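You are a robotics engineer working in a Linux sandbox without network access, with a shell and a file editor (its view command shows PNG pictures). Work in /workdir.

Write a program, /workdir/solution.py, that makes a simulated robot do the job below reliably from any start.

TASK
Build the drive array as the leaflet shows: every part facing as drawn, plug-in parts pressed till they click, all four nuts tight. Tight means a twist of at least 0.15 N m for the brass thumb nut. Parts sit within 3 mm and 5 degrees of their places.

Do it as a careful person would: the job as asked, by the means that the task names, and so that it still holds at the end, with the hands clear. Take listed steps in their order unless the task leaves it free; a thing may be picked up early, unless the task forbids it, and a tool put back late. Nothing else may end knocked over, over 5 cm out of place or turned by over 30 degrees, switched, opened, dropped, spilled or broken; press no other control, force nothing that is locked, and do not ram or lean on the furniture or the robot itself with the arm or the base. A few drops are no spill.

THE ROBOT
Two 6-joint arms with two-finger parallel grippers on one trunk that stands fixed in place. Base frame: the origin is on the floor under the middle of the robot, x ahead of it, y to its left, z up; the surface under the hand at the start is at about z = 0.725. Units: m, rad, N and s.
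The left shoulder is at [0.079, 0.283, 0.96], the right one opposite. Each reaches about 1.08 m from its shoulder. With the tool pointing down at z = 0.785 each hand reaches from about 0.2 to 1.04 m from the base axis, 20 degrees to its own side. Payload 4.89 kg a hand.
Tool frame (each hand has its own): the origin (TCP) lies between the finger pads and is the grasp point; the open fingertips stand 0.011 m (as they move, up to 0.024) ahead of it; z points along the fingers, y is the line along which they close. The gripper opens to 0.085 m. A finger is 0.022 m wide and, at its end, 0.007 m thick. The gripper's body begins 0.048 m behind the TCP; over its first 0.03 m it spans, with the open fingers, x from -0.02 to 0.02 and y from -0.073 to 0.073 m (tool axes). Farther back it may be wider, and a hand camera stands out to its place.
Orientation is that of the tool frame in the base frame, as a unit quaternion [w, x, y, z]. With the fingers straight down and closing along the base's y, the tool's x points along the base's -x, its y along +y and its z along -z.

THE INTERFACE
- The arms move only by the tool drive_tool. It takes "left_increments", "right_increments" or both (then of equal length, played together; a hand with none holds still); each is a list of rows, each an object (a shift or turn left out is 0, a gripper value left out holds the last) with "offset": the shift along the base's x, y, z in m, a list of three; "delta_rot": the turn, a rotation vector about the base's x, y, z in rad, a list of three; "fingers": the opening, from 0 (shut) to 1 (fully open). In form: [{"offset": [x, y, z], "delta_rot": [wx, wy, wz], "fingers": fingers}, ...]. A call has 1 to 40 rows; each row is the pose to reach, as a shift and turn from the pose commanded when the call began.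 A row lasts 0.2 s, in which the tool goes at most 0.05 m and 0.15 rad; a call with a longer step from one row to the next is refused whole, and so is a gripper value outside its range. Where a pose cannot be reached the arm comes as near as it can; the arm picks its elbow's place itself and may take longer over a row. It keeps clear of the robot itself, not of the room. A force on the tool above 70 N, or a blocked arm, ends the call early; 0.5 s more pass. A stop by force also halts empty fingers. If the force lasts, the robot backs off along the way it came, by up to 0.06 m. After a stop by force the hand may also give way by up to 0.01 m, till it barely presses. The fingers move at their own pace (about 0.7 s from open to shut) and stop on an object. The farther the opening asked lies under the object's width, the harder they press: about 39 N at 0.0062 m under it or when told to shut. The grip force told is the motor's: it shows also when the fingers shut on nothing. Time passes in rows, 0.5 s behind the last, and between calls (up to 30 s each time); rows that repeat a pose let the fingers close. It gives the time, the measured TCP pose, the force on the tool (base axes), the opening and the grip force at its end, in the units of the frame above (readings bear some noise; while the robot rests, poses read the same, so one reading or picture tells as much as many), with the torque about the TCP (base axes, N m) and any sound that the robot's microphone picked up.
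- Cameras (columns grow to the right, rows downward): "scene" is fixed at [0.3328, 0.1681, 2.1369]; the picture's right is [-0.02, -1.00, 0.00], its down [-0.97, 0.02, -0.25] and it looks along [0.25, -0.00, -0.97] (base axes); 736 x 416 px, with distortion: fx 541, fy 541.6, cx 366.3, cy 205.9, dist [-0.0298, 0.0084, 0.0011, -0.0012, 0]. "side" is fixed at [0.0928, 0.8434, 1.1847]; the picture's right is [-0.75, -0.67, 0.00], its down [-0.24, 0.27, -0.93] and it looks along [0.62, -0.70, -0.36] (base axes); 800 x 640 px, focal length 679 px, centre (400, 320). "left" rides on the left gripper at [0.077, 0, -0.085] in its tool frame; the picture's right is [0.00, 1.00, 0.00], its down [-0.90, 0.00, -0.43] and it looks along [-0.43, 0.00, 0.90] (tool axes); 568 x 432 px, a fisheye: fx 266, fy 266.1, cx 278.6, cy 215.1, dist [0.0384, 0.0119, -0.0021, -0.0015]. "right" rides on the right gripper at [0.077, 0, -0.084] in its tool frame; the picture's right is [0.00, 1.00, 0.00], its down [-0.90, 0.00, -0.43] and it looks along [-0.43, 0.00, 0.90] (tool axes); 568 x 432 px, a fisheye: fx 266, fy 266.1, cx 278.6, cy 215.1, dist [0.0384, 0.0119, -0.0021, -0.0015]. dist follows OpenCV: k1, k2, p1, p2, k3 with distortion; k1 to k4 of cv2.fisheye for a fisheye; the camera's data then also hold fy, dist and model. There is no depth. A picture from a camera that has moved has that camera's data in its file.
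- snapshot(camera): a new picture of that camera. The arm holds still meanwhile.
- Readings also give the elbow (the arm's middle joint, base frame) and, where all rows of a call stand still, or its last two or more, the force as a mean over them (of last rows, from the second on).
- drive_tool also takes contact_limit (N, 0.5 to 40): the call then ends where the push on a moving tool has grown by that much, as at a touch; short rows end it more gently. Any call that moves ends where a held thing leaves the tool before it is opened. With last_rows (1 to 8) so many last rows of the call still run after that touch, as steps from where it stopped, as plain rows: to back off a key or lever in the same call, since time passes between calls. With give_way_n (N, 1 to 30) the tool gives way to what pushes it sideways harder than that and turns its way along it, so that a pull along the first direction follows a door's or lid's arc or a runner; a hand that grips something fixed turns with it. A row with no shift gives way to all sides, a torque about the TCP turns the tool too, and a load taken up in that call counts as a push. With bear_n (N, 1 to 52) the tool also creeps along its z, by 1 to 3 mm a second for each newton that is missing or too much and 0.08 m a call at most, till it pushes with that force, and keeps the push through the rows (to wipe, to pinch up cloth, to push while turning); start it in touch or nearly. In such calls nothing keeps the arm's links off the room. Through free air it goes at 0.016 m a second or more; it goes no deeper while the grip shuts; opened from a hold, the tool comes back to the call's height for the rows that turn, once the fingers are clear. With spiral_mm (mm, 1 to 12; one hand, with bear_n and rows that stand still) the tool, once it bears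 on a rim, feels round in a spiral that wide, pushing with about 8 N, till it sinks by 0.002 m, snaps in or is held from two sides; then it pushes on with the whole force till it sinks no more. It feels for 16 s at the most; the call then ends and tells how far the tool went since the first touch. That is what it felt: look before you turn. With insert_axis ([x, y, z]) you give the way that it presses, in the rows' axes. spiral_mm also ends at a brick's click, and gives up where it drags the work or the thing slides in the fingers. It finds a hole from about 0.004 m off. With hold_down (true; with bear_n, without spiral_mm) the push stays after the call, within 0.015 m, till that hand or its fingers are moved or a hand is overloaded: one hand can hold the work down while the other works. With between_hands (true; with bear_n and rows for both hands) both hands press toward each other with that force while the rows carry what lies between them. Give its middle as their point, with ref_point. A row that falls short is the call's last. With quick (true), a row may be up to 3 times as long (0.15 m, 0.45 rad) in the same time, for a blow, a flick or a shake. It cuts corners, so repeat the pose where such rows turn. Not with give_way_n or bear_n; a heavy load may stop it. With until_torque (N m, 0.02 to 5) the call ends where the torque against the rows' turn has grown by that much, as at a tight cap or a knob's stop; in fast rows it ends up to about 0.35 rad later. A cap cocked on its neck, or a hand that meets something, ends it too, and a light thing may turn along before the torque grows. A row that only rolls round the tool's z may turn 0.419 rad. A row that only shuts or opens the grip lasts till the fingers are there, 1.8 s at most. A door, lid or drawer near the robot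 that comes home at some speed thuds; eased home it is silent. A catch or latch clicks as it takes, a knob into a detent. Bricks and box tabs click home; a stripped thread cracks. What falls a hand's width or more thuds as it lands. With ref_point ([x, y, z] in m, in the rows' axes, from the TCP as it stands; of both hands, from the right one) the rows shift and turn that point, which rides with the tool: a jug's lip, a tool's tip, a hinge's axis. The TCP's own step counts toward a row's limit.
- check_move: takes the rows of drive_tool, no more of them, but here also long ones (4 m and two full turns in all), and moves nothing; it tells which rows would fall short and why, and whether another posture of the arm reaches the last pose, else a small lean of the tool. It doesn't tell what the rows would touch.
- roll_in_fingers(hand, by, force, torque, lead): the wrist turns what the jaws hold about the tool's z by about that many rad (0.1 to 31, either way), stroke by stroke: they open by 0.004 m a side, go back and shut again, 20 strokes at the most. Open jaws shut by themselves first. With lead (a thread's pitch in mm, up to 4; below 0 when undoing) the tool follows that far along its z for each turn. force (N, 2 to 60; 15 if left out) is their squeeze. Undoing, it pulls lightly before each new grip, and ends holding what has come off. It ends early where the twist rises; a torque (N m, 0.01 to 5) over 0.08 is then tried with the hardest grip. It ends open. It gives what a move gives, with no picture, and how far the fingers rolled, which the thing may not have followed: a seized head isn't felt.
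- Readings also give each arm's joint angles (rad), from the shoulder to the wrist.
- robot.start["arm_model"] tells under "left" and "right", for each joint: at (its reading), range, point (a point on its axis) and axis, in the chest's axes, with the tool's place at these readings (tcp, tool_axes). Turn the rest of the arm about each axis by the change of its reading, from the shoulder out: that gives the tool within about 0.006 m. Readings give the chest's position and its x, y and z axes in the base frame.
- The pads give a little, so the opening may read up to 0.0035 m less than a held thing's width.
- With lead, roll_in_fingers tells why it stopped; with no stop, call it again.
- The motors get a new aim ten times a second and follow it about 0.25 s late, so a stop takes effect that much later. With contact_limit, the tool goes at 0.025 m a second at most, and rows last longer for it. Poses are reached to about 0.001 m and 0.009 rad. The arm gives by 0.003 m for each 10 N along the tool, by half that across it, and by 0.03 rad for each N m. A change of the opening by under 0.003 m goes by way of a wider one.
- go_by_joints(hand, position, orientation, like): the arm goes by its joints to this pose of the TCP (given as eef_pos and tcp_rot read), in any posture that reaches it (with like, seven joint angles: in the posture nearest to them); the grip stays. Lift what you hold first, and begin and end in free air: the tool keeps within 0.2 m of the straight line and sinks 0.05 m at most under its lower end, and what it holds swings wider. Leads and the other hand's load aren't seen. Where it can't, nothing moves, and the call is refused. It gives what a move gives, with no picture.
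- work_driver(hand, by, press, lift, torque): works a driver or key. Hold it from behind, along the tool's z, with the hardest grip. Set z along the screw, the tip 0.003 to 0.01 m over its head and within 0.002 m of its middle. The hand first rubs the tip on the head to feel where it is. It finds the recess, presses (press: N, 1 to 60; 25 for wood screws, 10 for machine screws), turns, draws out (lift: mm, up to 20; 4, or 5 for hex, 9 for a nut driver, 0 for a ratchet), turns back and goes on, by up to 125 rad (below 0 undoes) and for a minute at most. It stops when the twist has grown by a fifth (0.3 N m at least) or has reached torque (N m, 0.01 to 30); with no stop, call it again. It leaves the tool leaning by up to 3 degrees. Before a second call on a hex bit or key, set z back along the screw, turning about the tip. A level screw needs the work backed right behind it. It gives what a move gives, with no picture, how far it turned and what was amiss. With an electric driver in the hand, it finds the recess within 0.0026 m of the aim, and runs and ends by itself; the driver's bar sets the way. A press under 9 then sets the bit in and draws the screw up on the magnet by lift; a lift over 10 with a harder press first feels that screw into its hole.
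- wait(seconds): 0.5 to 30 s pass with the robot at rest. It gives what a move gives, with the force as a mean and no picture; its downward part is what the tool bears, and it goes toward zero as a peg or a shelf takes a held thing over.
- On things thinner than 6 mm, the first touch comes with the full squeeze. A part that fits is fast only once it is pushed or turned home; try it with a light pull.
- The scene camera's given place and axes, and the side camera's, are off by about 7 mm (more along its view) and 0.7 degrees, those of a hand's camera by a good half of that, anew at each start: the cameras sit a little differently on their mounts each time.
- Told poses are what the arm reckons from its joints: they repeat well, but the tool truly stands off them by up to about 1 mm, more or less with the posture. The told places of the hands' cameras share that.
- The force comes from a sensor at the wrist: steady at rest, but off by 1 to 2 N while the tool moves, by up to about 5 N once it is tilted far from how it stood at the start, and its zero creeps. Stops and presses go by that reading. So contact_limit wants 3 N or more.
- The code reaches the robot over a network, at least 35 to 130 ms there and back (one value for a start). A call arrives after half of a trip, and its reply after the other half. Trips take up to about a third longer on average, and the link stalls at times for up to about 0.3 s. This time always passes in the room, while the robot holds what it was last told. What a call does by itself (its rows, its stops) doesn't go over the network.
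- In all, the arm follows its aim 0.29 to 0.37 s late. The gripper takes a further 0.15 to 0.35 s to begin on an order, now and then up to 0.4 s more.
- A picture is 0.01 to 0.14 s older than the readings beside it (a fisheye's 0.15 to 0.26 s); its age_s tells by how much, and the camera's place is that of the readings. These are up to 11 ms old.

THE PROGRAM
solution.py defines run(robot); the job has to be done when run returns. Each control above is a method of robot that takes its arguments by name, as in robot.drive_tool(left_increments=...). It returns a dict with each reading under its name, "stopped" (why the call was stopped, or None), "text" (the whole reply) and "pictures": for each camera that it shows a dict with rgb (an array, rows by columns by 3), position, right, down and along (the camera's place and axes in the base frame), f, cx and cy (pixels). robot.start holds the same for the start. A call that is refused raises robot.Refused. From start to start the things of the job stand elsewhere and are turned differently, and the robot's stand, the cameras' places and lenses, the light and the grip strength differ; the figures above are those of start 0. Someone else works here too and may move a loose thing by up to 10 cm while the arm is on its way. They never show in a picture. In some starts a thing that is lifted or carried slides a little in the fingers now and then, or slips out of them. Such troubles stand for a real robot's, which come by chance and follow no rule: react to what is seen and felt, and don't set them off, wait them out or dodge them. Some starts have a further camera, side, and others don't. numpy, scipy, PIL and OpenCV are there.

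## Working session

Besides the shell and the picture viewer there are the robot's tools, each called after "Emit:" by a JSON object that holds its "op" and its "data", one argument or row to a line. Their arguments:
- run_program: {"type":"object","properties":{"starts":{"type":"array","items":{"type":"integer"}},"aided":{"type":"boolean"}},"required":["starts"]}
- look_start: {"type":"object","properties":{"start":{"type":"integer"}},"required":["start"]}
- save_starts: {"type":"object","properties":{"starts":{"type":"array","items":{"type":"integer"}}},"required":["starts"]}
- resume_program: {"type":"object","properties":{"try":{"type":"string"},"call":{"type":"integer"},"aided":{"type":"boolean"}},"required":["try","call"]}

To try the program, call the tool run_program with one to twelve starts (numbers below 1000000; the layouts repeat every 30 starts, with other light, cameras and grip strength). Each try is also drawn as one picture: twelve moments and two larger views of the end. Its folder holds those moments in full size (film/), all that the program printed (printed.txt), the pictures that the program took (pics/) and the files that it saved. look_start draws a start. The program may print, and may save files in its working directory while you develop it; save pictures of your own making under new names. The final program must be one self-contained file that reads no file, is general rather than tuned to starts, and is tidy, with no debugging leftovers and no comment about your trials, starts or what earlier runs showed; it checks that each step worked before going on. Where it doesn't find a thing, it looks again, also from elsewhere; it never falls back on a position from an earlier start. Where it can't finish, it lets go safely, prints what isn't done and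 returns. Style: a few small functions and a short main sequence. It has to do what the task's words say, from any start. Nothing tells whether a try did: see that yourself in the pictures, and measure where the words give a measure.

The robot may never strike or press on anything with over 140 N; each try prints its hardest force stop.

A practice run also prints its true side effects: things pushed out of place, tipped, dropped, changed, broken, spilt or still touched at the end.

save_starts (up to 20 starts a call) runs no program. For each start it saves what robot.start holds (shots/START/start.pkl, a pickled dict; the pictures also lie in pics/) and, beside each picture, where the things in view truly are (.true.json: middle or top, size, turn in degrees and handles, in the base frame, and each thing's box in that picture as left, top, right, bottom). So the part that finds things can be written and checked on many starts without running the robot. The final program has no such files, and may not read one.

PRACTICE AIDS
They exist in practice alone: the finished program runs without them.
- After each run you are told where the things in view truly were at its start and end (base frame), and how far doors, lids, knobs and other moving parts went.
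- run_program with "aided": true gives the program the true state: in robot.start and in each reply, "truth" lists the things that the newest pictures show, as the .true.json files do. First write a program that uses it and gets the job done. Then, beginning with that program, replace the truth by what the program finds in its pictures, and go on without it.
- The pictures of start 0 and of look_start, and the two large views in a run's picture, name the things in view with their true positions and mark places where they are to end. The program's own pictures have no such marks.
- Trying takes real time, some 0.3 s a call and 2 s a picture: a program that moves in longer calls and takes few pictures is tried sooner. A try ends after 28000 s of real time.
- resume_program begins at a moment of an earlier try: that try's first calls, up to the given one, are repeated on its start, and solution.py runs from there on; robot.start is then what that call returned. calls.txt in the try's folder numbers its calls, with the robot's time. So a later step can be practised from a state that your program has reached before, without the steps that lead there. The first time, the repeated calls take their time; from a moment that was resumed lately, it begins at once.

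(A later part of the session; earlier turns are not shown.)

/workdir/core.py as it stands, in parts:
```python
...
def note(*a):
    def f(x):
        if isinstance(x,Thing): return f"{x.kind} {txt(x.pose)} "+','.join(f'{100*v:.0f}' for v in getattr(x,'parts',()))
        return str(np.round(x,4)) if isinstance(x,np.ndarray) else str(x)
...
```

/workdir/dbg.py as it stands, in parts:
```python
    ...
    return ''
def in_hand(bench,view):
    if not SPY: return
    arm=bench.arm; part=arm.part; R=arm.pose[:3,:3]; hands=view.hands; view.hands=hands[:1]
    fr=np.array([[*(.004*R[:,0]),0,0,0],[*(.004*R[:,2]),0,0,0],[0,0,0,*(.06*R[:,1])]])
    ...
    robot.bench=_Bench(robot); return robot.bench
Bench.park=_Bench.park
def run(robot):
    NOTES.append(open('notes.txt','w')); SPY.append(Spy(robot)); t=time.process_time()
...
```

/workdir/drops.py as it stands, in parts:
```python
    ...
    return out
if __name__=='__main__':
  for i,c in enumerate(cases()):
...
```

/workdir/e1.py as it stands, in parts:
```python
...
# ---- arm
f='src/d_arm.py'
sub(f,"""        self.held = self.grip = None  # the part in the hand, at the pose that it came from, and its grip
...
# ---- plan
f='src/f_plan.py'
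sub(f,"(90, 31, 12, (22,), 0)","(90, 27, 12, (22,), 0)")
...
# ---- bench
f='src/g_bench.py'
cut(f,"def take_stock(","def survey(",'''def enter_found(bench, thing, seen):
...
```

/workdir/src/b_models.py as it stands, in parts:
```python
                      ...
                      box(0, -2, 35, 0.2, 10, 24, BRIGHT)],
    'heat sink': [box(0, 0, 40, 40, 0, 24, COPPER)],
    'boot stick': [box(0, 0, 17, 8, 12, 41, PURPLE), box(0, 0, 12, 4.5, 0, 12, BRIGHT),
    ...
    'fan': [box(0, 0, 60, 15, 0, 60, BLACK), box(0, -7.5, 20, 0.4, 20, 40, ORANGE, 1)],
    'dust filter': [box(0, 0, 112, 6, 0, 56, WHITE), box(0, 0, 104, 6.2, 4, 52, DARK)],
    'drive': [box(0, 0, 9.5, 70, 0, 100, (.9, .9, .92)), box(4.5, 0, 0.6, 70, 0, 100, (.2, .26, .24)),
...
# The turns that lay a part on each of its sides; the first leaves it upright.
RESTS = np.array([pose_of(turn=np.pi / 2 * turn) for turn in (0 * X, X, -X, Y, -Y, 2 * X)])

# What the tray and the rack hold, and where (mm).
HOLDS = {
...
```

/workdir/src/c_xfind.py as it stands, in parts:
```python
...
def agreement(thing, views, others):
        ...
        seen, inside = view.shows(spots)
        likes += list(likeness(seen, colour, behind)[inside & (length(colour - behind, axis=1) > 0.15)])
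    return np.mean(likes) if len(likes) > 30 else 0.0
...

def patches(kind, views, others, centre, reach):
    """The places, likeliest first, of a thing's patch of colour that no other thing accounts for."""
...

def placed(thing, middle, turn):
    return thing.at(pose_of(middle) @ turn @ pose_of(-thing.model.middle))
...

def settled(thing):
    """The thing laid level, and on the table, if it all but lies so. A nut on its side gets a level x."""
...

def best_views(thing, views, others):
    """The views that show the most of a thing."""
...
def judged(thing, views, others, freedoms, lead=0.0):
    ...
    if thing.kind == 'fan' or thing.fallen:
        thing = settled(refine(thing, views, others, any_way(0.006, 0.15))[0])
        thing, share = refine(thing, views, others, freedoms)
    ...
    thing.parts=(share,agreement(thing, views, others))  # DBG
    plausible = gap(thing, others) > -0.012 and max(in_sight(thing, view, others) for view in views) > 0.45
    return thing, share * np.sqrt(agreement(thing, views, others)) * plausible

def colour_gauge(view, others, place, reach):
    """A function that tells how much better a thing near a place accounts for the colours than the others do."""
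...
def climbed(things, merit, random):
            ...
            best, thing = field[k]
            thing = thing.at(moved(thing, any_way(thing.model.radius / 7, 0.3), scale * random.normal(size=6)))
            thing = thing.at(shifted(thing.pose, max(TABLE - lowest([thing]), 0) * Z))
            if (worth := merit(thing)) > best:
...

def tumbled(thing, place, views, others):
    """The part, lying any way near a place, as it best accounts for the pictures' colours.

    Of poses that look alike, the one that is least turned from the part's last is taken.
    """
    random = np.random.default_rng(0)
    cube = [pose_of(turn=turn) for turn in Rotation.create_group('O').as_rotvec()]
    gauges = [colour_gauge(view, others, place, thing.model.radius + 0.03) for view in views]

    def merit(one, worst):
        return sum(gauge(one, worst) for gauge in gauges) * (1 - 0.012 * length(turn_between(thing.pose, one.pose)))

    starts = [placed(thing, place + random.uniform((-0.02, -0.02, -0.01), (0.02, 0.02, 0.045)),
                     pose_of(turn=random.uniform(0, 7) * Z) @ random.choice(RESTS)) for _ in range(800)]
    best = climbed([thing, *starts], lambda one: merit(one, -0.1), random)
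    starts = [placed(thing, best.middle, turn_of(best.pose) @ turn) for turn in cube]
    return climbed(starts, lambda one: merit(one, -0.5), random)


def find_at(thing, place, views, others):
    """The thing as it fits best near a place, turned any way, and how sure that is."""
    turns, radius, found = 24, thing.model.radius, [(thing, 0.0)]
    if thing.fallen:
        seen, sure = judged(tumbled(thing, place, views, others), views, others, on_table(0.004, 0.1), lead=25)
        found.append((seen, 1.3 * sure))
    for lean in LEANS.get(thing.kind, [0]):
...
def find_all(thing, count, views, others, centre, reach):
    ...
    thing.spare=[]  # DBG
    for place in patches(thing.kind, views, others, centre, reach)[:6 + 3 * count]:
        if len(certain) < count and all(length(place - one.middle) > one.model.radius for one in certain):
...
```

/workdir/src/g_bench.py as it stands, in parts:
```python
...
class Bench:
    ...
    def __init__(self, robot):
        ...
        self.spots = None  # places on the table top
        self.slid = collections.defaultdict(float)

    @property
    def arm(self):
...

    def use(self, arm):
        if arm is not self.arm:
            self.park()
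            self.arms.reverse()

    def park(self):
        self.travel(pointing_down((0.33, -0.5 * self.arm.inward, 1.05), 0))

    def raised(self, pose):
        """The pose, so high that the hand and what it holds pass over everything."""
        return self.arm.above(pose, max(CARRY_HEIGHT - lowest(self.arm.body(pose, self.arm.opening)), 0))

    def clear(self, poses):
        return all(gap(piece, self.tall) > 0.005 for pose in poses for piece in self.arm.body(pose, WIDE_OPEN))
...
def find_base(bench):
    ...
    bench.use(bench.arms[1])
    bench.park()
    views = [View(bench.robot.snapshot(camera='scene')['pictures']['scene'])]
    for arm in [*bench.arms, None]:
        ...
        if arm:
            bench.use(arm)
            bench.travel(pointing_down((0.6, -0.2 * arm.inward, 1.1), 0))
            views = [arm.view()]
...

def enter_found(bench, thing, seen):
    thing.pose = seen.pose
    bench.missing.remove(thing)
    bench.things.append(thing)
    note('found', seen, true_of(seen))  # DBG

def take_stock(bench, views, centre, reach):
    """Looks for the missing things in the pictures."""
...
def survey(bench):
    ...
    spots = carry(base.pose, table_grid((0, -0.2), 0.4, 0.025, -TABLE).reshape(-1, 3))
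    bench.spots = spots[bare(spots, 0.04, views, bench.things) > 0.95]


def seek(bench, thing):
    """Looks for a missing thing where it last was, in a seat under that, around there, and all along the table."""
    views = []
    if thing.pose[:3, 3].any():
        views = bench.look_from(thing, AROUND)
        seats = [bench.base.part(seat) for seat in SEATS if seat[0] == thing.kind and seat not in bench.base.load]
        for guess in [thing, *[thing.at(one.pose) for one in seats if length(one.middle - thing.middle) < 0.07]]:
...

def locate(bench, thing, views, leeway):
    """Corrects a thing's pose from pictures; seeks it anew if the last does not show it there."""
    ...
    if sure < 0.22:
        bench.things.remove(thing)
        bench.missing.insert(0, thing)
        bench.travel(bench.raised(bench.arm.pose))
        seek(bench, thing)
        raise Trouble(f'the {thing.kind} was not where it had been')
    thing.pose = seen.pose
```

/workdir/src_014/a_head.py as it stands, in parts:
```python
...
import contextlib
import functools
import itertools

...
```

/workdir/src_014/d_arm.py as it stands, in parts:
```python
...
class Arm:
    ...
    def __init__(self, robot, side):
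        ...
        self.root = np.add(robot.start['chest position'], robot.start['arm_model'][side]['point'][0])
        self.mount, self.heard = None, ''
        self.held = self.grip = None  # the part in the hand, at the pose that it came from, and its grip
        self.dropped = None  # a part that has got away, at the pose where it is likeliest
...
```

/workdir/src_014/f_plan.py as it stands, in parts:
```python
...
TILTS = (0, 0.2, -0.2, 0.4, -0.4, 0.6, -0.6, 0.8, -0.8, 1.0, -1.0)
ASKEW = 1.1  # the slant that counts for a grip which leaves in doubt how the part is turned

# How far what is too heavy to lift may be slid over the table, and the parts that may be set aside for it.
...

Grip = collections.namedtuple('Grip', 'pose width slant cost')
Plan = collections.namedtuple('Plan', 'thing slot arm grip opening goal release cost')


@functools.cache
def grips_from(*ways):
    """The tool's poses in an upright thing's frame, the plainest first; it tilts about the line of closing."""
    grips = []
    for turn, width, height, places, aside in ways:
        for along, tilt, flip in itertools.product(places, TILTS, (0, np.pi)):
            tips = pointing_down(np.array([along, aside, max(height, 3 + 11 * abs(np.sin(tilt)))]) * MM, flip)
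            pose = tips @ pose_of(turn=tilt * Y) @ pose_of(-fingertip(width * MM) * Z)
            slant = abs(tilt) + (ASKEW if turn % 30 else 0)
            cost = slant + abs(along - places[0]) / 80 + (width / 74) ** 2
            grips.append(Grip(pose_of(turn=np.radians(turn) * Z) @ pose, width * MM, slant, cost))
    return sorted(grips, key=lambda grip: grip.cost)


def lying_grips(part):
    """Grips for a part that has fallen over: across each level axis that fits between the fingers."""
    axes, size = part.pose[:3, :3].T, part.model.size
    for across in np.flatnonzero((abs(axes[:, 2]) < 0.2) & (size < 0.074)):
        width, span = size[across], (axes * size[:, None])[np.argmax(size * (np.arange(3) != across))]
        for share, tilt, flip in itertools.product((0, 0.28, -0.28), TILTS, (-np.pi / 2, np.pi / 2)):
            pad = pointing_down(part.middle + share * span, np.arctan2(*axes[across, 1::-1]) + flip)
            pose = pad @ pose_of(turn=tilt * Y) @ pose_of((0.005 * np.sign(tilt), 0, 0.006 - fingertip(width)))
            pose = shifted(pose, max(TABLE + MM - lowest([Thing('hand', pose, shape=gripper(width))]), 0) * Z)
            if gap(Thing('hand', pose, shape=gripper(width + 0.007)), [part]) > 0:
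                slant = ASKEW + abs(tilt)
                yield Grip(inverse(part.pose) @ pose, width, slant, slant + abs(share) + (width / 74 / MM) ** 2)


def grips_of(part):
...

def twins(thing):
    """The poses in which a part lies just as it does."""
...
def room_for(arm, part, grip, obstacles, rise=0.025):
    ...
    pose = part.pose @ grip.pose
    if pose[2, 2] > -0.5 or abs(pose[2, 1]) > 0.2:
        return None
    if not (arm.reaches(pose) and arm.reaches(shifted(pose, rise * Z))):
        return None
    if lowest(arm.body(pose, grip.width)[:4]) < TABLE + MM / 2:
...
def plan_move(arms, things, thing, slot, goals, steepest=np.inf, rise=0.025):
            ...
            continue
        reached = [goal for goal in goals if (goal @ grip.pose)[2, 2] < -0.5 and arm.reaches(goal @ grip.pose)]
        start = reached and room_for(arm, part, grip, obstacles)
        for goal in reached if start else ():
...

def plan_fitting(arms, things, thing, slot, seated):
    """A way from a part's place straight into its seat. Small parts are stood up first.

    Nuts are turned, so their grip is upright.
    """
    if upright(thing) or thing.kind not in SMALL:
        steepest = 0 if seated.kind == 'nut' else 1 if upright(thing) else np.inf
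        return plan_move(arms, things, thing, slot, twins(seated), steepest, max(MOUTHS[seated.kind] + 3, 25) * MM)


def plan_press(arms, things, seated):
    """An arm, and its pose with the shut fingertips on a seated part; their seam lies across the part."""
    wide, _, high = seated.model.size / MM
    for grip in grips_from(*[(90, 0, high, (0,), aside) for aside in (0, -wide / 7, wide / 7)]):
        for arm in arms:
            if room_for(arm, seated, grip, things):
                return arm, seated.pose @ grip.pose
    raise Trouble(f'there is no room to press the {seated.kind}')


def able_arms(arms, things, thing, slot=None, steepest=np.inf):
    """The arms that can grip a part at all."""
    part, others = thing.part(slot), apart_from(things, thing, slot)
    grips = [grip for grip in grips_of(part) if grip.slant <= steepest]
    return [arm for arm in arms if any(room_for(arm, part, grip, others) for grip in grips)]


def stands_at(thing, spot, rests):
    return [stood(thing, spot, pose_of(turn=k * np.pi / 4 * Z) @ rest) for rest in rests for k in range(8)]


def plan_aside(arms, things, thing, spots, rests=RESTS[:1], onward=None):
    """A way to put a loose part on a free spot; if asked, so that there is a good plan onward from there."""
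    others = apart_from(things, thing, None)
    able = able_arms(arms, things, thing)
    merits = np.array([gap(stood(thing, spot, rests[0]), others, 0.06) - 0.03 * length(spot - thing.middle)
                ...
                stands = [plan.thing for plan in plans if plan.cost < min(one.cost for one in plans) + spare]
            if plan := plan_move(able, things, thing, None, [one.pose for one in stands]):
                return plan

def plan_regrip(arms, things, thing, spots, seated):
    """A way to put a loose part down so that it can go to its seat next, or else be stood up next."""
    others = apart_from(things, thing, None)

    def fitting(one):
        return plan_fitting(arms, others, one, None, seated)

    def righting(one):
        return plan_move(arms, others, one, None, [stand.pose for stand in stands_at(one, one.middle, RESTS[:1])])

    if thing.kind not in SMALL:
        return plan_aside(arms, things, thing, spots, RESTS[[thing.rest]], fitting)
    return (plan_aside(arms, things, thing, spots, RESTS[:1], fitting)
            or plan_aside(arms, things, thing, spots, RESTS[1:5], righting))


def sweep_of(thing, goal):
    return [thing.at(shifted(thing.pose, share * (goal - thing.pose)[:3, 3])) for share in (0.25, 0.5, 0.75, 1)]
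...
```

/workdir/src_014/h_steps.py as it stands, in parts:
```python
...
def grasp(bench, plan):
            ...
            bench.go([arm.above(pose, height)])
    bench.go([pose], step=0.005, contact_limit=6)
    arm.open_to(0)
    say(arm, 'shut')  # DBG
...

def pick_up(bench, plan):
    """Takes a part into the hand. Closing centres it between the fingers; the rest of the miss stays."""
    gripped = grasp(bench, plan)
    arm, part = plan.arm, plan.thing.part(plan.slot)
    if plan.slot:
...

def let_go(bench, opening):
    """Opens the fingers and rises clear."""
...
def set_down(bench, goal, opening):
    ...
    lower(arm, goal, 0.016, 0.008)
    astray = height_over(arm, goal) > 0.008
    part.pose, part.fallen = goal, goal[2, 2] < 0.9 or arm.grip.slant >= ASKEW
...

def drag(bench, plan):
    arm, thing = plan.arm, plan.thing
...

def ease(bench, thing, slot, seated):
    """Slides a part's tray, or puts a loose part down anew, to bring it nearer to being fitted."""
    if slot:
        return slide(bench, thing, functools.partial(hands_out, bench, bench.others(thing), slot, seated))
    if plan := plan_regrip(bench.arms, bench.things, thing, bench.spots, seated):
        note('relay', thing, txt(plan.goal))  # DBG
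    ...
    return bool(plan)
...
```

```bash
cd /workdir; kill -- -$(cat /tmp/bash_jobs.1000/7028c1fad86b/pid) 2>/dev/null; cat /tmp/a.txt /tmp/b.txt | cut -c1-200 | grep ":16[78]\|:17\|012"; python - <<'E'
from ed import *
f='src/a_head.py'
sub(f,'import functools\n','import dataclasses\nimport functools\n')
f='src/b_models.py'
sub(f,'''# What the tray and the rack hold''','''NUT_RESTS = np.array([pose_of(turn=lean * X) for lean in (0, 1.04, np.pi / 2, np.pi)])

# What the tray and the rack hold''')
sub(f,'''for turn in (0 * X, X, -X, Y, -Y, 2 * X)])

NUT''','''for turn in (0 * X, X, -X, Y, -Y, 2 * X)])
NUT''')
f='src/c_xfind.py'
sub(f,'''        likes += list(likeness(seen, colour, behind)[inside & (length(colour - behind, axis=1) > 0.15)])''',
'''        telling, glint = length(colour - behind, axis=1) > 0.15, seen.mean(1) > 1.03
        likes += list(likeness(seen, colour, behind)[inside & telling & ~glint])''')
cut(f,'def patches(','def placed(','''def standing_out(kind, views, others, grid, cell):
    """How much more the pictures show a kind's colour at each place than around it."""
    (colour, _, half), like, weight = MARKS[kind], 0, 0.3
    for view in views:
        (seen, inside), (hidden, behind, steep) = view.shows(grid), view.expects(grid, others)
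        like += (inside & ~hidden) * steep * np.nan_to_num(likeness(seen, np.array(colour), behind))
        weight += (inside & ~hidden) * steep
    near, wide = (cv2.GaussianBlur(like / weight, (0, 0), spread * half * MM / cell) for spread in (0.7, 2.2))
    return near - 1.3 * wide


def patches(thing, views, others, centre, reach):
    """The places, likeliest first, of a thing's patch of colour that no other thing accounts for."""
    _, height, half = MARKS[thing.kind]
    cell, heights = max(half * MM / 3, reach / 120), np.array([12, 35, 60, 85] if thing.fallen else [height]) * MM
    layers = [standing_out(thing.kind, views, others, table_grid(centre, reach, cell, up), cell) for up in heights]
    best, grid = np.max(layers, 0), table_grid(centre, reach, cell) + heights[np.argmax(layers, 0), None] * Z
    peaks = (best == cv2.dilate(best, np.ones((7, 7)))) & (best > 0.015)
    places = grid[peaks][np.argsort(-best[peaks])]
    return places[bare(places, thing.model.radius + 0.015, views, others) > 0.3] if len(places) else []


''')
cut(f,'def settled(','def best_views(','''def askew(thing):
    """The turn that would lay a thing level on its nearest side."""
    return swing_between(thing.pose[:3, :3] @ RESTS[thing.rest, 2, :3], Z)


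def settled(thing):
    """The thing laid level, and on the table, if it all but lies so."""
    if length(askew(thing)) < max(0.07, 0.003 / thing.model.radius):
        thing = placed(thing, thing.middle, pose_of(turn=askew(thing)) @ turn_of(thing.pose))
    return stood(thing, thing.middle, turn_of(thing.pose)) if lowest([thing]) < TABLE + 0.0025 else thing


def tumbling(thing, shift, turn):
    """The freedoms of a fallen part. A nut keeps to the rest that it is on."""
    return any_way(shift, turn)[[0, 1, 2, 5] if thing.kind == 'nut' else slice(6)]


''')
sub(f,"settled(refine(thing, views, others, any_way(0.006, 0.15))[0])","settled(refine(thing, views, others, tumbling(thing, 0.006, 0.15))[0])")
cut(f,"    plausible = gap(thing, others)",'def colour_gauge','''    return thing, share * np.sqrt(agreement(thing, views, others)) * plausible(thing, views, others)


def plausible(thing, views, others):
    """0 for a thing that is hidden, afloat or inside another; little for a small one amid unknown things."""
    apart = gap(thing, others)
    if apart < -0.012 or min(apart, lowest([thing]) - TABLE) > 0.008:
        return 0.0
    if max(in_sight(thing, view, others) for view in views) < 0.45:
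        return 0.0
    ring = bare(thing.middle[None], thing.model.radius + 0.015, views, others)[0]
    return min(ring / 0.85, 1) ** 2 if thing.model.radius < 0.03 else 1.0


''')
sub(f,'''            thing = thing.at(moved(thing, any_way(thing.model.radius / 7, 0.3), scale * random.normal(size=6)))
''','''            freedoms = tumbling(thing, thing.model.radius / 7, 0.3)
            thing = thing.at(moved(thing, freedoms, scale * random.normal(size=len(freedoms))))
''')
cut(f,'def tumbled(','def find_at(','''def tumbled(thing, place, views, others):
    """The part, lying any way near a place, as it best accounts for the pictures' colours.

    Of poses that look alike, the one that is least turned from the part's last is taken.
    """
    random, nut = np.random.default_rng(0), thing.kind == 'nut'
    gauges = [colour_gauge(view, others, place, thing.model.radius + 0.03) for view in views]

    def merit(one, worst):
        return sum(gauge(one, worst) for gauge in gauges) * (1 - 0.012 * length(turn_between(thing.pose, one.pose)))

    def strewn(middle, scatter, lean, count):
        return [placed(thing, middle + random.uniform(-scatter, scatter, 3), pose_of(turn=random.uniform(0, 7) * Z)
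                       @ pose_of(turn=random.uniform(-lean, lean) * X) @ random.choice(NUT_RESTS if nut else RESTS))
                for _ in range(count)]

    starts = strewn(place, 0.02, 0, 500) + strewn(place, 0.02, 0 if nut else 0.8, 500)
    best = climbed(starts, lambda one: merit(one, -0.1), random)
    starts = strewn(best.middle, MM, 0, 200) if nut else [
        placed(thing, best.middle, turn_of(best.pose) @ pose_of(turn=turn))
        for turn in Rotation.create_group('O').as_rotvec()]
    return climbed(starts, lambda one: merit(one, -0.5), random)


''')
sub(f,"for place in patches(thing.kind, views,","for place in patches(thing, views,")
E
./build.sh; export OMP_NUM_THREADS=1 OPENBLAS_NUM_THREADS=1; cat > t10.py <<'E'
from drops import *
import time,pl
def natural():
    out=[]
    for run,n0,kind,org in (('174',215,'fan',0),('163',259,'drive',0),('168',248,'drive',1),('168',300,'drive',1),('170',467,'nut',0),('172',399,'nut',0),('158',399,'nut',0),('161',237,'dust filter',1),('174',119,'heat sink',0)):
        d='runs/014_start'+run; L=loadrun(d); ns=[n for n in L if n>n0][:3]; th=TH(L,ns[0])
        import re
        l=next(l for l in open(d+'/notes.txt') if l.startswith(f'#{ns[-1]} guess')); m=re.search(r'\[([^]]*)\]\[([^]]*)\]',l); a,b=(np.array(x.replace('-',' -').split(),float) for x in m.groups())
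        pose=pose_of(a/1000); pose[:3,:3]=Rotation.from_euler('ZYX',b,degrees=True).as_matrix()
        known=[t.part(s) for t in th for s in (None,*t.load) if t.part(s).kind==kind]
        c=[t for n in ns for t in L[n]['truth'] if NAMES.get(t['name'],t['name'])==kind and all(length(np.array(t['centre'])-k.middle)>.008 for k in known)]
        part=Thing(kind,pose); t=min(c,key=lambda t:length(np.array(t['centre'])-part.middle)) if c else None
        out.append(dict(run=d,L=L,ns=ns,kind=kind,pose=pose,origin=pose,true=t,things=th))
    return out
def allcases(): return cases()+natural()
def err(g,c): return (f"{length(g.middle-c['true']['centre'])*1000:.0f}mm" if c['true'] else f'z{(g.middle[2]-TABLE)*1000:.0f}')+f" T{np.degrees(np.arccos(np.clip(g.pose[2,2],-1,1))):.0f}"
if __name__=='__main__':
  C=allcases(); part=int(sys.argv[1]); R={}
  sel=[i for i,c in enumerate(C) if not c['true'] or c['true']['centre'][2]>.7]
  if sys.argv[2:]: sel=list(map(int,sys.argv[2:]))
  for i in sel[part::2]:
    c=C[i]; vs=[V(c['L'],n) for n in c['ns']]; t0=time.time(); k=c['kind']; T=album(c['L'],list(c['things']))
    t=Thing(k,c['origin'] if length((c['origin']-c['pose'])[:2,3])<.015 else c['pose'],fallen=True)
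    F=find_all(t,1,vs,T,t.middle,.18)
    o=' '.join(err(f,c)+' '+','.join(f'{100*v:.0f}' for v in f.parts) for f in F) or '--'
    sp=[s for s in t.spare if hasattr(s,'parts')]
    if sp and c['true']: s=min(sp,key=lambda s:length(s.middle-c['true']['centre'])); o+=f" [{len(sp)}: {err(s,c)} {','.join(f'{100*v:.0f}' for v in s.parts)}]"
    R[i]=F[0].pose if F else None
    print(i,k[:6],f"z{c['true'] and round((c['true']['centre'][2]-TABLE)*1000)} T{c['true'] and c['true']['tilt']}: {o} {time.time()-t0:.0f}s",flush=True)
    pickle.dump(R,open(f'/tmp/R{part}.pkl','wb'))
E
python drops.py | head -40
```

```text
014:167 78s tray 70,83 | rack 51,67 | late 88,55 | sink 91,81 | tery 91,77 | fan 94,93 96,84 | nut 90,75 92,75 89,64 75,60
014:168 154s tray 70,81 | rack 54,67 | late 88,48 | sink 63,87 | tery 77,82 | fan 90,89 97,85 | nut 89,73 88,74 98,74 69,42 [14:48,66]
014:170 83s tray 71,83 | rack 59,68 | late 86,55 | sink 77,81 | tery 79,70 | fan 99,85 98,95 | nut 96,76 88,77 85,74 65,52
0 0 nut h175 carried54 -- | 1 0 drive h143 carried0 rolled1 z58 tilt0
2 0 boot s h176 carried93 rolled151 z4 tilt90 | 3 0 batter h154 carried0 rolled1 z10 tilt0
4 0 memory h74 carried7 rolled22 z7 tilt109 | 5 0 fan h175 carried184 rolled166 z13 tilt91
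6 22 nut h176 carried120 rolled64 z9 tilt54 | 7 22 drive h175 carried148 rolled644 z-720 tilt90
8 22 dust f h175 carried41 rolled6 z36 tilt0 | 9 22 memory h100 carried0 rolled1 z23 tilt9
10 22 batter h123 carried1 rolled20 z9 tilt90 | 11 22 nut h68 carried0 rolled64 z9 tilt54
12 24 nut h55 carried0 -- | 13 24 drive h176 carried2 rolled2 z58 tilt0
14 24 contro h175 carried45 rolled19 z21 tilt90 | 15 24 boot s h65 carried0 rolled1 z28 tilt0
16 24 dust f h175 carried168 rolled35 z33 tilt88 | 17 24 heat s h87 carried1 rolled1 z12 tilt0
18 31 nut h119 carried0 rolled15 z10 tilt90 | 19 31 drive h159 carried0 rolled1 z58 tilt0
20 31 boot s h175 carried33 rolled3 z28 tilt0 | 21 31 nut h176 carried49 rolled38 z10 tilt90
22 31 heat s h174 carried142 rolled140 z12 tilt0 | 23 33 nut h175 carried130 --
24 33 drive h175 carried1 rolled1 z58 tilt0 | 25 33 heat s h175 carried121 rolled100 z12 tilt0
26 33 dust f h175 carried93 rolled90 z18 tilt91 | 27 33 boot s h120 carried0 rolled38 z12 tilt90
28 34 nut h85 carried0 rolled1 z7 tilt0 | 29 34 drive h175 carried111 rolled638 z-674 tilt90
30 34 top pl h175 carried12 rolled2 z14 tilt0 | 31 34 heat s h175 carried113 rolled93 z12 tilt0
32 34 nut h88 carried0 rolled56 z7 tilt0 | 33 36 nut h175 carried117 rolled34 z10 tilt180
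34 36 drive h175 carried122 rolled129 z35 tilt90 | 35 36 memory h63 carried0 rolled2 z23 tilt2
36 36 dust f h175 carried40 rolled1 z52 tilt0 | 37 36 nut h175 carried55 rolled228 z10 tilt180
38 36 batter h175 carried130 rolled1 z41 tilt0 | 39 37 nut h175 carried77 --
40 37 drive h176 carried37 rolled1 z50 tilt0 | 41 37 fan h175 carried155 rolled353 z19 tilt93
42 37 contro h175 carried64 rolled77 z46 tilt106 | 43 37 dust f h175 carried162 rolled34 z61 tilt77
44 37 nut h110 carried0 -- | 45 38 nut h175 carried146 rolled15 z13 tilt90
46 38 drive h175 carried139 rolled5 z84 tilt6 | 47 38 nut h162 carried1 rolled2 z7 tilt0
48 38 top pl h48 carried0 rolled1 z14 tilt0 | 49 38 batter h126 carried1 rolled1 z10 tilt0
50 38 memory h175 carried106 rolled22 z24 tilt66 | 51 42 nut h80 carried1 --
52 42 drive h175 carried35 rolled70 z22 tilt75 | 53 42 boot s h175 carried138 rolled101 z4 tilt90
54 42 nut h58 carried1 rolled30 z7 tilt180 | 55 42 contro h79 carried9 rolled23 z27 tilt41
56 58 nut h175 carried31 -- | 57 58 drive h157 carried1 rolled0 z58 tilt0
58 58 contro h95 carried5 rolled59 z29 tilt71 | 59 58 nut h175 carried23 --
60 58 boot s h175 carried84 rolled89 z12 tilt90 | 61 9 nut h58 carried0 --
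62 9 drive h175 carried58 rolled88 z-690 tilt90 | 63 9 nut h151 carried1 rolled1 z7 tilt0
64 9 dust f h127 carried0 rolled1 z36 tilt0 | 65 9 memory h125 carried0 rolled6 z23 tilt5
66 9 heat s h70 carried0 rolled0 z12 tilt0 | {'name': 'copper heat sink', 'centre': [0.682, 0.149, 0.737], 'size': [0.04, 0.04, 0.024], 'yaw': 99.0, 'tilt': 0, 'foot_top_z': [0.725, 0.749]}
```

```bash
cd /workdir; export OMP_NUM_THREADS=1 OPENBLAS_NUM_THREADS=1; (python t10.py 0 > /tmp/a.txt 2>&1 & python t10.py 1 > /tmp/b.txt 2>&1 &) ; sleep 20; python - <<'E'
from ed import *
f='src/f_plan.py'
sub(f,'''ASKEW = 1.1  # the slant that counts for a grip which leaves in doubt how the part is turned
''','''
# The slant that counts for a grip which leaves in doubt how the part is turned, and for one that may spin it.
ASKEW, ROUGH = 1.1, 3.0

MEETING = np.array([0.6, 0, 1.0])  # where one hand passes a part to the other
''')
sub(f,'''Grip = collections.namedtuple('Grip', 'pose width slant cost')
''','''Grip = dataclasses.make_dataclass('Grip', 'pose width slant cost'.split())
''')
cut(f,'def lying_grips(','def twins(','''@functools.cache
def loose_grips(kind, up):
    """Grips for a fallen part, by the way up in its frame: across its axes, or roughly, across any level line."""
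    part, grips = Thing(kind, pose_of(turn=swing_between(unit(np.array(up)), Z))), []
    edges = part.pose[:3, :3].T * part.model.size[:, None]
    lines = [(axis, ASKEW, (0, 0.28, -0.28, 0.42, -0.42)) for axis in unit(edges) if abs(axis[2]) < 0.85]
    lines += [(np.cos(yaw) * X + np.sin(yaw) * Y, ROUGH, (0,)) for yaw in np.arange(8) * np.pi / 8]
    for (line, doubt, shares), flip in itertools.product(lines, (1, -1)):
        width, span = round(abs(edges @ line).sum(), 4), edges[length(np.cross(edges, line), axis=1).argmax()]
        down, steepest = unit(line * line[2] - Z), np.eye(4)
        steepest[:3, :3] = np.column_stack([flip * np.cross(line, down), flip * line, down])
        for share, tilt in itertools.product(shares, TILTS) if width < 0.074 else ():
            pad = shifted(steepest, part.middle + share * span) @ pose_of(turn=tilt * Y)
            sunk = cast(carry(pad, -0.2 * Z), pad[None, :3, 2], [part])[0][0] - 0.2
            pose = pad @ pose_of((0.005 * np.sign(tilt), 0, min(0.006, sunk + 0.018) - fingertip(width)))
            under = lowest([part]) + 1.3 * MM - lowest([Thing('hand', pose, shape=gripper(width))])
            pose, slant = shifted(pose, max(under, 0) * Z), doubt + np.arccos(-pose[2, 2])
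            if gap(Thing('hand', pose, shape=gripper(width + 0.007)), [part]) > 0:
                grips.append(Grip(inverse(part.pose) @ pose, width, slant, slant + abs(share) + (width / 0.074) ** 2))
    return sorted(grips, key=lambda grip: grip.cost)


def grips_of(part):
    loose = loose_grips(part.kind, tuple(part.pose[2, :3].round(2))) if part.fallen or not upright(part) else []
    return grips_from(*GRIPS.get(part.kind, ())) + loose


''')
sub(f,'''    if pose[2, 2] > -0.5 or abs(pose[2, 1]) > 0.2:
        return None
    if not (arm.reaches(pose) and arm.reaches(shifted(pose, rise * Z))):
''','''    if not (pose[2, 2] < -0.5 and arm.reaches(pose) and arm.reaches(shifted(pose, rise * Z))):
''')
sub(f,'''        reached = [goal for goal in goals if (goal @ grip.pose)[2, 2] < -0.5 and arm.reaches(goal @ grip.pose)]
''','''        reached = [goal for goal in goals if (pose := goal @ grip.pose)[2, 2] < -0.5
                   and abs(pose[2, 1]) < 0.2 and arm.reaches(pose)]
''')
cut(f,'def plan_fitting(','def plan_press(','''def plan_fitting(arms, things, thing, slot, seated):
    """A way from an upright part's place straight into its seat. Nuts are turned, so their grip is upright."""
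    if upright(thing):
        steepest, rise = 0 if seated.kind == 'nut' else 1, max(MOUTHS[seated.kind] + 3, 25) * MM
        return plan_move(arms, things, thing, slot, twins(seated), steepest, rise)


def plan_passing(arms, things, thing, goals):
    """How one hand can hold up a lying part for the other to bring it to a goal: a plan for each, or None."""
    others, best, least = apart_from(things, thing, None), None, np.inf
    for giver, taker in itertools.permutations(arms, 2):
        takings = [Plan(thing, None, taker, grip, None, goal, room[0], grip.cost + room[1])
                   for grip in grips_from(*GRIPS[thing.kind]) for goal in goals
                   if grip.slant < 0.5 and (room := room_for(taker, thing.at(goal), grip, others))]
        heading = np.arctan2(*(MEETING - giver.root)[1::-1])
        for grip in grips_of(thing):
            shown = placed(thing, MEETING, pose_of(turn=(heading - np.arctan2(*grip.pose[1::-1, 2])) * Z))
            pose, hopeful = shown.pose @ grip.pose, [one for one in takings if grip.cost + one.cost < least]
            if hopeful and grip.slant < ROUGH and pose[2, 2] < 0.1 and giver.reaches(pose):
                start, hand = room_for(giver, thing, grip, others), giver.body(pose, grip.width + 0.011)
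                for taking in hopeful if start else ():
                    room = room_for(taker, shown, taking.grip, hand)
                    if room and (cost := grip.cost + start[1] + taking.cost + 2 * room[1]) < least:
                        giving = Plan(thing, None, giver, grip, start[0], shown.pose, grip.width + 0.011, cost)
                        best, least = (giving, taking._replace(opening=room[0])), cost
    return best


''')
sub(f,'''def plan_aside(arms, things, thing, spots, rests=RESTS[:1], onward=None):
    """A way to put a loose part on a free spot; if asked, so that there is a good plan onward from there."""
    others = apart_from(things, thing, None)
    able = able_arms(arms, things, thing)''','''def plan_aside(arms, things, thing, spots, rests=RESTS[:1], onward=None, steepest=ROUGH - 0.01):
    """A way to put a loose part on a free spot; if asked, so that there is a good plan onward from there."""
    others = apart_from(things, thing, None)
    able = able_arms(arms, things, thing, None, steepest)''')
sub(f,"plan_move(able, things, thing, None, [one.pose for one in stands]):","plan_move(able, things, thing, None, [one.pose for one in stands], steepest):")
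cut(f,'def plan_regrip(','def sweep_of(','''def plan_regrip(arms, things, thing, spots, seated):
    """A way to put a loose part down so that it can go to its seat next, or else be stood up next."""
    others = apart_from(things, thing, None)

    def fitting(one):
        return plan_fitting(arms, others, one, None, seated)

    def righting(one):
        goals = [stand.pose for stand in stands_at(one, one.middle, RESTS[:1])]
        return plan_move(arms, others, one, None, goals, ROUGH - 0.01)

    return (plan_aside(arms, things, thing, spots, RESTS[:1], fitting)
            or thing.kind in SMALL and plan_aside(arms, things, thing, spots, RESTS[1:5], righting))


''')
f='src/d_arm.py'
sub(f,'''        self.mount, self.heard = None, ''
''','''        self.home = pointing_down((0.33, -0.5 * self.inward, 1.05), 0)
        self.mount, self.heard = None, ''
''')
f='src/g_bench.py'
cut(f,'    def use(self','    def clear(self','''    def use(self, arm):
        """Changes to an arm. The other one parks, unless it is holding up a part."""
        if arm is not self.arm:
            if not self.arm.held:
                self.travel(self.arm.home)
            self.arms.reverse()

    def raised(self, pose):
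        """The pose, so high that the hand and what it holds pass over everything."""
        height = MEETING[2] + 0.09 if any(arm.held for arm in self.arms[1:]) else CARRY_HEIGHT
        return self.arm.above(pose, max(height - lowest(self.arm.body(pose, self.arm.opening)), 0))

''')
sub(f,"    bench.park()\n","    bench.travel(bench.arm.home)\n")
sub(f,'''        self.slid = collections.defaultdict(float)
''','''        self.slid = collections.defaultdict(float)
        self.random = np.random.default_rng(0)
''')
cut(f,'def enter_found(','def take_stock(','''def lies_as(thing, part):
    """Whether a thing lies much as a part of its kind would in a slot or a seat."""
    return (length(thing.middle - part.middle) < 0.006
            and any(length(turn_between(pose, part.pose)) < 0.12 for pose in twins(thing)))


def vacancies(things, kind):
    """The empty slots for a kind of part, each with its holder."""
    return [(holder, slot) for holder in things for slot in HOLDS.get(holder.kind, ())
            if slot[0] == kind and slot not in holder.load]


def enter(bench, thing, pose):
    """Notes where a thing is. A part in a slot counts as its holder's load again."""
    thing.pose, bench.missing = pose, [other for other in bench.missing if other is not thing]
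    note('found', thing, true_of(thing))  # DBG
    for holder, slot in vacancies(bench.things, thing.kind):
        if lies_as(thing, holder.part(slot)):
            holder.load += (slot,)
            return
    bench.things.append(thing)


''')
sub(f,"            enter_found(bench, thing, seen)\n","            enter(bench, thing, seen.pose)\n")
sub(f,'''    bench.spots = spots[bare(spots, 0.04, views, bench.things) > 0.95]
''','''    bench.spots = spots[bare(spots, 0.04, views, bench.things) > 0.95]


def complete_stock(bench):
    """Looks again for what is missing. Only small parts that have not fallen can wait till they are due."""
    for thing in list(bench.missing):
        if thing in bench.missing and (thing.fallen or thing.kind not in SMALL or thing.kind == bench.due):
            seek(bench, thing)
''')
cut(f,'def seek(','def locate(','''def look_afresh(bench, thing, places):
    """Pictures from about these places, never twice from quite the same."""
    return bench.look_from(thing, places + bench.random.uniform(-1, 1, (len(places), 4)) * (0.02, 0.02, 0, 15))


def seek(bench, thing):
    """Looks for a missing thing in the slots and seats near where it last was, around there, and everywhere."""
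    views = []
    if thing.pose[:3, 3].any():
        views = look_afresh(bench, thing, AROUND)
        seats = [(bench.base, seat) for seat in SEATS if seat[0] == thing.kind and seat not in bench.base.load]
        for guess in (holder.part(slot) for holder, slot in vacancies(bench.things, thing.kind) + seats):
            if length((guess.middle - thing.middle)[:2]) < 0.02:
                seen, sure = judged(guess, views, bench.things, on_table(0.002, 0.02))
                note('guess', seen, sure)  # DBG
                if sure > SURE and lies_as(seen, guess):
                    return enter(bench, thing, guess.pose)
        take_stock(bench, views, thing.middle, 0.18)
    for places in ALONG_TABLE:
        if thing in bench.missing:
            views += look_afresh(bench, bench.base, places)
            take_stock(bench, views, bench.base.middle, 0.6)
    if thing in bench.missing:
        raise Trouble(f'the {thing.kind} is not found')


''')
cut(f,'    thing.pose = seen.pose\n\n'[:0]+"        raise Trouble(f'the {thing.kind} was not where",None,'''        raise Trouble(f'the {thing.kind} was not where it had been')
    thing.pose = seen.pose


def look_again(bench, thing):
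    """Looks all round a thing, and corrects what is known of it and of the loose things near it."""
    views = look_afresh(bench, thing, AROUND)
    for one in [one for one in bench.things if one.kind in MARKS and one is not bench.base]:
        shown = best_views(one, views, bench.others(one))
        if gap(one, [thing], 0.1) < 0.08 and in_sight(one, shown[0], bench.others(one)) > 0.6:
            locate(bench, one, shown[::-1], 0.012)
''')
E
cat /tmp/a.txt /tmp/b.txt
```

```text
0 nut zNone TNone: z31 T0 75,67 9s
```

```bash
cd /workdir; python - <<'E'
from ed import *
f='src/g_bench.py'
cut(f,'''

def complete_stock(''','def look_afresh(','''    with contextlib.suppress(Trouble):
        for thing in bench.missing[:1]:
            seek(bench, thing)


''')
sub(f,'''        bench.things.remove(thing)
        bench.missing.insert(0, thing)
        bench.travel(bench.raised(bench.arm.pose))
        seek(bench, thing)
''','''        seek_anew(bench, thing)
''')
sub(f,'''def locate(''','''def seek_anew(bench, thing):
    bench.things, bench.missing = bench.others(thing), [thing, *bench.missing]
    bench.travel(bench.raised(bench.arm.pose))
    seek(bench, thing)


def locate(''')
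sub(f,'''        views = look_afresh(bench, thing, AROUND)
        seats = [(bench.base, seat) for seat in SEATS if seat[0] == thing.kind and seat not in bench.base.load]
        for guess in (holder.part(slot) for holder, slot in vacancies(bench.things, thing.kind) + seats):
            if length((guess.middle - thing.middle)[:2]) < 0.02:
                seen, sure = judged(guess, views, bench.things, on_table(0.002, 0.02))
                note('guess', seen, sure)  # DBG
                if sure > SURE and lies_as(seen, guess):
                    return enter(bench, thing, guess.pose)
''','''        views = look_afresh(bench, thing, AROUND)
        seats = [(bench.base, seat) for seat in SEATS if seat[0] == thing.kind and seat not in bench.base.load]
        for guess in (holder.part(slot) for holder, slot in vacancies(bench.things, thing.kind) + seats):
            if length((guess.middle - thing.middle)[:2]) < 0.02:
                seen, sure = judged(guess, views, bench.things, on_table(0.002, 0.02))
                note('guess', seen, sure)  # DBG
                if sure > SURE and lies_as(seen, guess):
                    return enter(bench, thing, guess.pose)
''')
f='src/h_steps.py'
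cut(f,"    bench.go([pose], step=0.005, contact_limit=6)\n",'def let_go(','''    if not shut_on(bench, part, grip, pose):
        grip.cost += 0.4
        return False
    return True


def shut_on(bench, part, grip, pose):
    """Goes gently down to a pose and shuts the fingers; True if they are on the part."""
    arm = bench.arm
    pose = shifted(pose, -1.5 * MM * Z * (2 * (part.middle[2] - lowest([part])) < 0.007))
    if arm.follow([pose], step=0.005, contact_limit=6) and length((arm.pose - pose)[:3, 3]) > 0.003:
        say(arm, 'bumped')  # DBG
        return False
    arm.open_to(0)
    say(arm, 'shut')  # DBG
    widths = [one.width for one in [grip, *grips_of(part)] if one.slant < ROUGH]
    return (any(abs(arm.opening - width) < min(0.003, width / 2) for width in widths)
            or grip.slant >= ROUGH and arm.opening > part.model.size.min() / 2)


def take_hold(arm, part, grip):
    """Notes that a part is in the hand. Closing centres it between the fingers; the rest of the miss stays."""
    miss = inverse(part.pose @ grip.pose) @ arm.pose
    pose = grip.pose @ pose_of(miss[:3, 3] * (1, 0, 1), turn_between(np.eye(4), miss) * Y)
    arm.held, arm.grip, arm.heard = part, Grip(pose, min(grip.width, arm.opening + MM), grip.slant, 0), ''


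def pick_up(bench, plan):
    arm, thing = plan.arm, plan.thing
    if not grasp(bench, plan):
        let_go(bench, plan.opening)
        look_again(bench, thing)
        raise Trouble(f'the fingers missed the {thing.part(plan.slot).kind}')
    take_hold(arm, thing.part(plan.slot), plan.grip)
    thing.load = tuple(slot for slot in thing.load if slot != plan.slot)
    bench.things = bench.others(arm.held)
    bench.go([shifted(arm.pose, 0.025 * Z)], step=0.005, contact_limit=25)


''')
cut(f,"    astray = height_over(arm, goal) > 0.008",'def drag(','''    in_doubt = height_over(arm, goal) > 0.008 or arm.grip.slant >= ROUGH or not upright(part.at(goal))
    let_go(bench, opening)
    if in_doubt:
        seek_anew(bench, Thing(part.kind, goal, fallen=True))
    else:
        part.fallen = arm.grip.slant >= ASKEW
        enter(bench, part, goal)


def put_aside(bench, plan):
    pick_up(bench, plan)
    set_down(bench, plan.goal, plan.release)


def pass_on(bench, giving, taking):
    """One hand picks up a lying part and holds it upright; the other takes it and sets it down."""
    giver, taker = giving.arm, taking.arm
    pick_up(bench, giving)
    bench.travel(giving.goal @ giver.grip.pose)
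    part = giver.part
    bench.use(taker)
    bench.travel(shifted(part.pose @ taking.grip.pose, 0.04 * Z), taking.opening)
    in_hand(bench, taker.view(), part)  # DBG
    if not shut_on(bench, part, taking.grip, part.pose @ taking.grip.pose):
        taking.grip.cost += 0.4
        let_go(bench, taking.opening)
        raise Trouble(f'the {part.kind} could not be passed on')
    take_hold(taker, part, taking.grip)
    part.pose, giver.held = taking.goal, None
    giver.open_to(giving.release)
    giver.follow([giver.pose @ pose_of(-0.12 * Z), giver.home])
    set_down(bench, taking.goal, taking.release)


def recover(bench):
    """After a step that went wrong: puts back what the hands hold, lifts them clear, and notes what got away."""
    for arm in list(bench.arms):
        if arm is bench.arm or arm.held:
            bench.use(arm)
            if arm.squeeze > 5 and not arm.held:
                arm.open_to(arm.opening + 0.006)
            bench.travel(bench.raised(arm.pose))
        if arm.held:
            set_down(bench, arm.held.pose, min(arm.grip.width + 0.009, WIDE_OPEN))
        if arm.dropped:
            arm.dropped, bench.missing = None, [arm.dropped, *bench.missing]


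''')
cut(f,'def ease(','def hover(','''def ease(bench, thing, slot, seated):
    """Brings a part nearer to being fitted: slides its tray, stands it in a slot, or puts it down anew."""
    arms, things, spots = bench.arms, bench.things, bench.spots
    if slot:
        return slide(bench, thing, functools.partial(hands_out, bench, bench.others(thing), slot, seated))
    slots = [holder.part(slot).pose for holder, slot in vacancies(things, thing.kind)]
    flat = slots and length(askew(thing)) < 0.25
    if plans := flat and plan_passing(arms, things, thing, slots):
        note('pass', thing, plans[0].grip.width, txt(plans[0].grip.pose), txt(plans[1].grip.pose))  # DBG
        pass_on(bench, *plans)
        return True
    plan = (flat and plan_move(arms, things, thing, None, slots, ROUGH - 0.01)
            or not slots and plan_regrip(arms, things, thing, spots, seated)
            or plan_aside(arms, things, thing, spots, [RESTS[k] for k in range(6) if not (slots and k == 0)])
            or plan_aside(arms, things, thing, spots, [turn_of(thing.pose)], None, np.inf))
    if plan:
        note('relay', thing, txt(plan.goal), plan.arm.side, plan.grip.width, plan.grip.slant)  # DBG
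        put_aside(bench, plan)
    return bool(plan)


def plan_seat(bench, seat):
    """A way to bring a part straight into a seat; where there is none, it makes one. Fallen parts go first."""
    for _ in range(5):
        seated, found = bench.base.part(seat), sources(bench.things, seat[0])
        found = [source for source in found if source[0].fallen] or found
        plans = [plan for source in found if (plan := plan_fitting(bench.arms, bench.things, *source, seated))]
        if plans:
            return min(plans, key=lambda plan: plan.cost)
        if not any(ease(bench, *source, seated) for source in found):
            for thing in dict(found):
                (seek_anew if thing.fallen else look_again)(bench, thing)
            for thing, _ in sources(bench.missing, seat[0])[:1]:
                seek(bench, thing)
    raise Trouble(f'the {seat[0]} cannot be brought to its seat')


''')
cut(f,'def fit_part(',None,'''def fit_part(bench, seat):
    """Fills a seat, once all is known that could be in the way. A part that has fallen into it is pressed."""
    while lost := [thing for thing in bench.missing if thing.fallen or thing.kind not in SMALL]:
        seek(bench, lost[0])
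    inside = [thing for thing, _ in sources(bench.things, seat[0])
              if thing.kind != 'nut' and lies_as(thing, bench.base.part(seat))]
    if inside and bench.presses[seat] < 2:
        bench.things.remove(inside[0])
        press_home(bench, seat)
    elif not fetch(bench, seat):
        press_home(bench, seat)
    seated(bench, seat)  # DBG
    bench.base.load += (seat,)
''')
sub(f,'''    bench.use(arm)
    bench.travel(arm.above(pose, max(MOUTHS''','''    bench.presses[seat] += 1
    bench.use(arm)
    bench.travel(arm.above(pose, max(MOUTHS''')
sub(f,'''    pick_up(bench, plan)
    insert(bench, place)
''','''    pick_up(bench, plan)
    bench.presses[seat] = 0
    insert(bench, place)
''')
sub('src/g_bench.py',"        self.slid = collections.defaultdict(float)\n","        self.slid, self.presses = collections.defaultdict(float), collections.Counter()\n")
f='src/z_main.py'
sub(f,'range(7)','range(10)')
cut(f,'def run(',None,'''def withdraw(bench):
    recover(bench)
    bench.travel(bench.arm.home)


def run(robot):
    bench = Bench(robot)
    try:
        persist(bench, survey)
        for seat in SEATS:
            persist(bench, fit_part, seat)
    except Trouble:
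        print('Not fitted:', ', '.join(seat[0] for seat in SEATS if seat not in bench.base.load))
    with contextlib.suppress(Trouble):
        persist(bench, withdraw)
''')
f='dbg.py'
sub(f,"Bench.park=_Bench.park\n","")
sub(f,"def in_hand(bench,view):","def in_hand(bench,view,part=None):")
sub(f,"arm=bench.arm; part=arm.part; R","arm=bench.arm; part=part or arm.part; R")
E
cat /tmp/a.txt /tmp/b.txt | sort -n
```

```text
0 nut zNone TNone: z31 T0 75,67 9s
```

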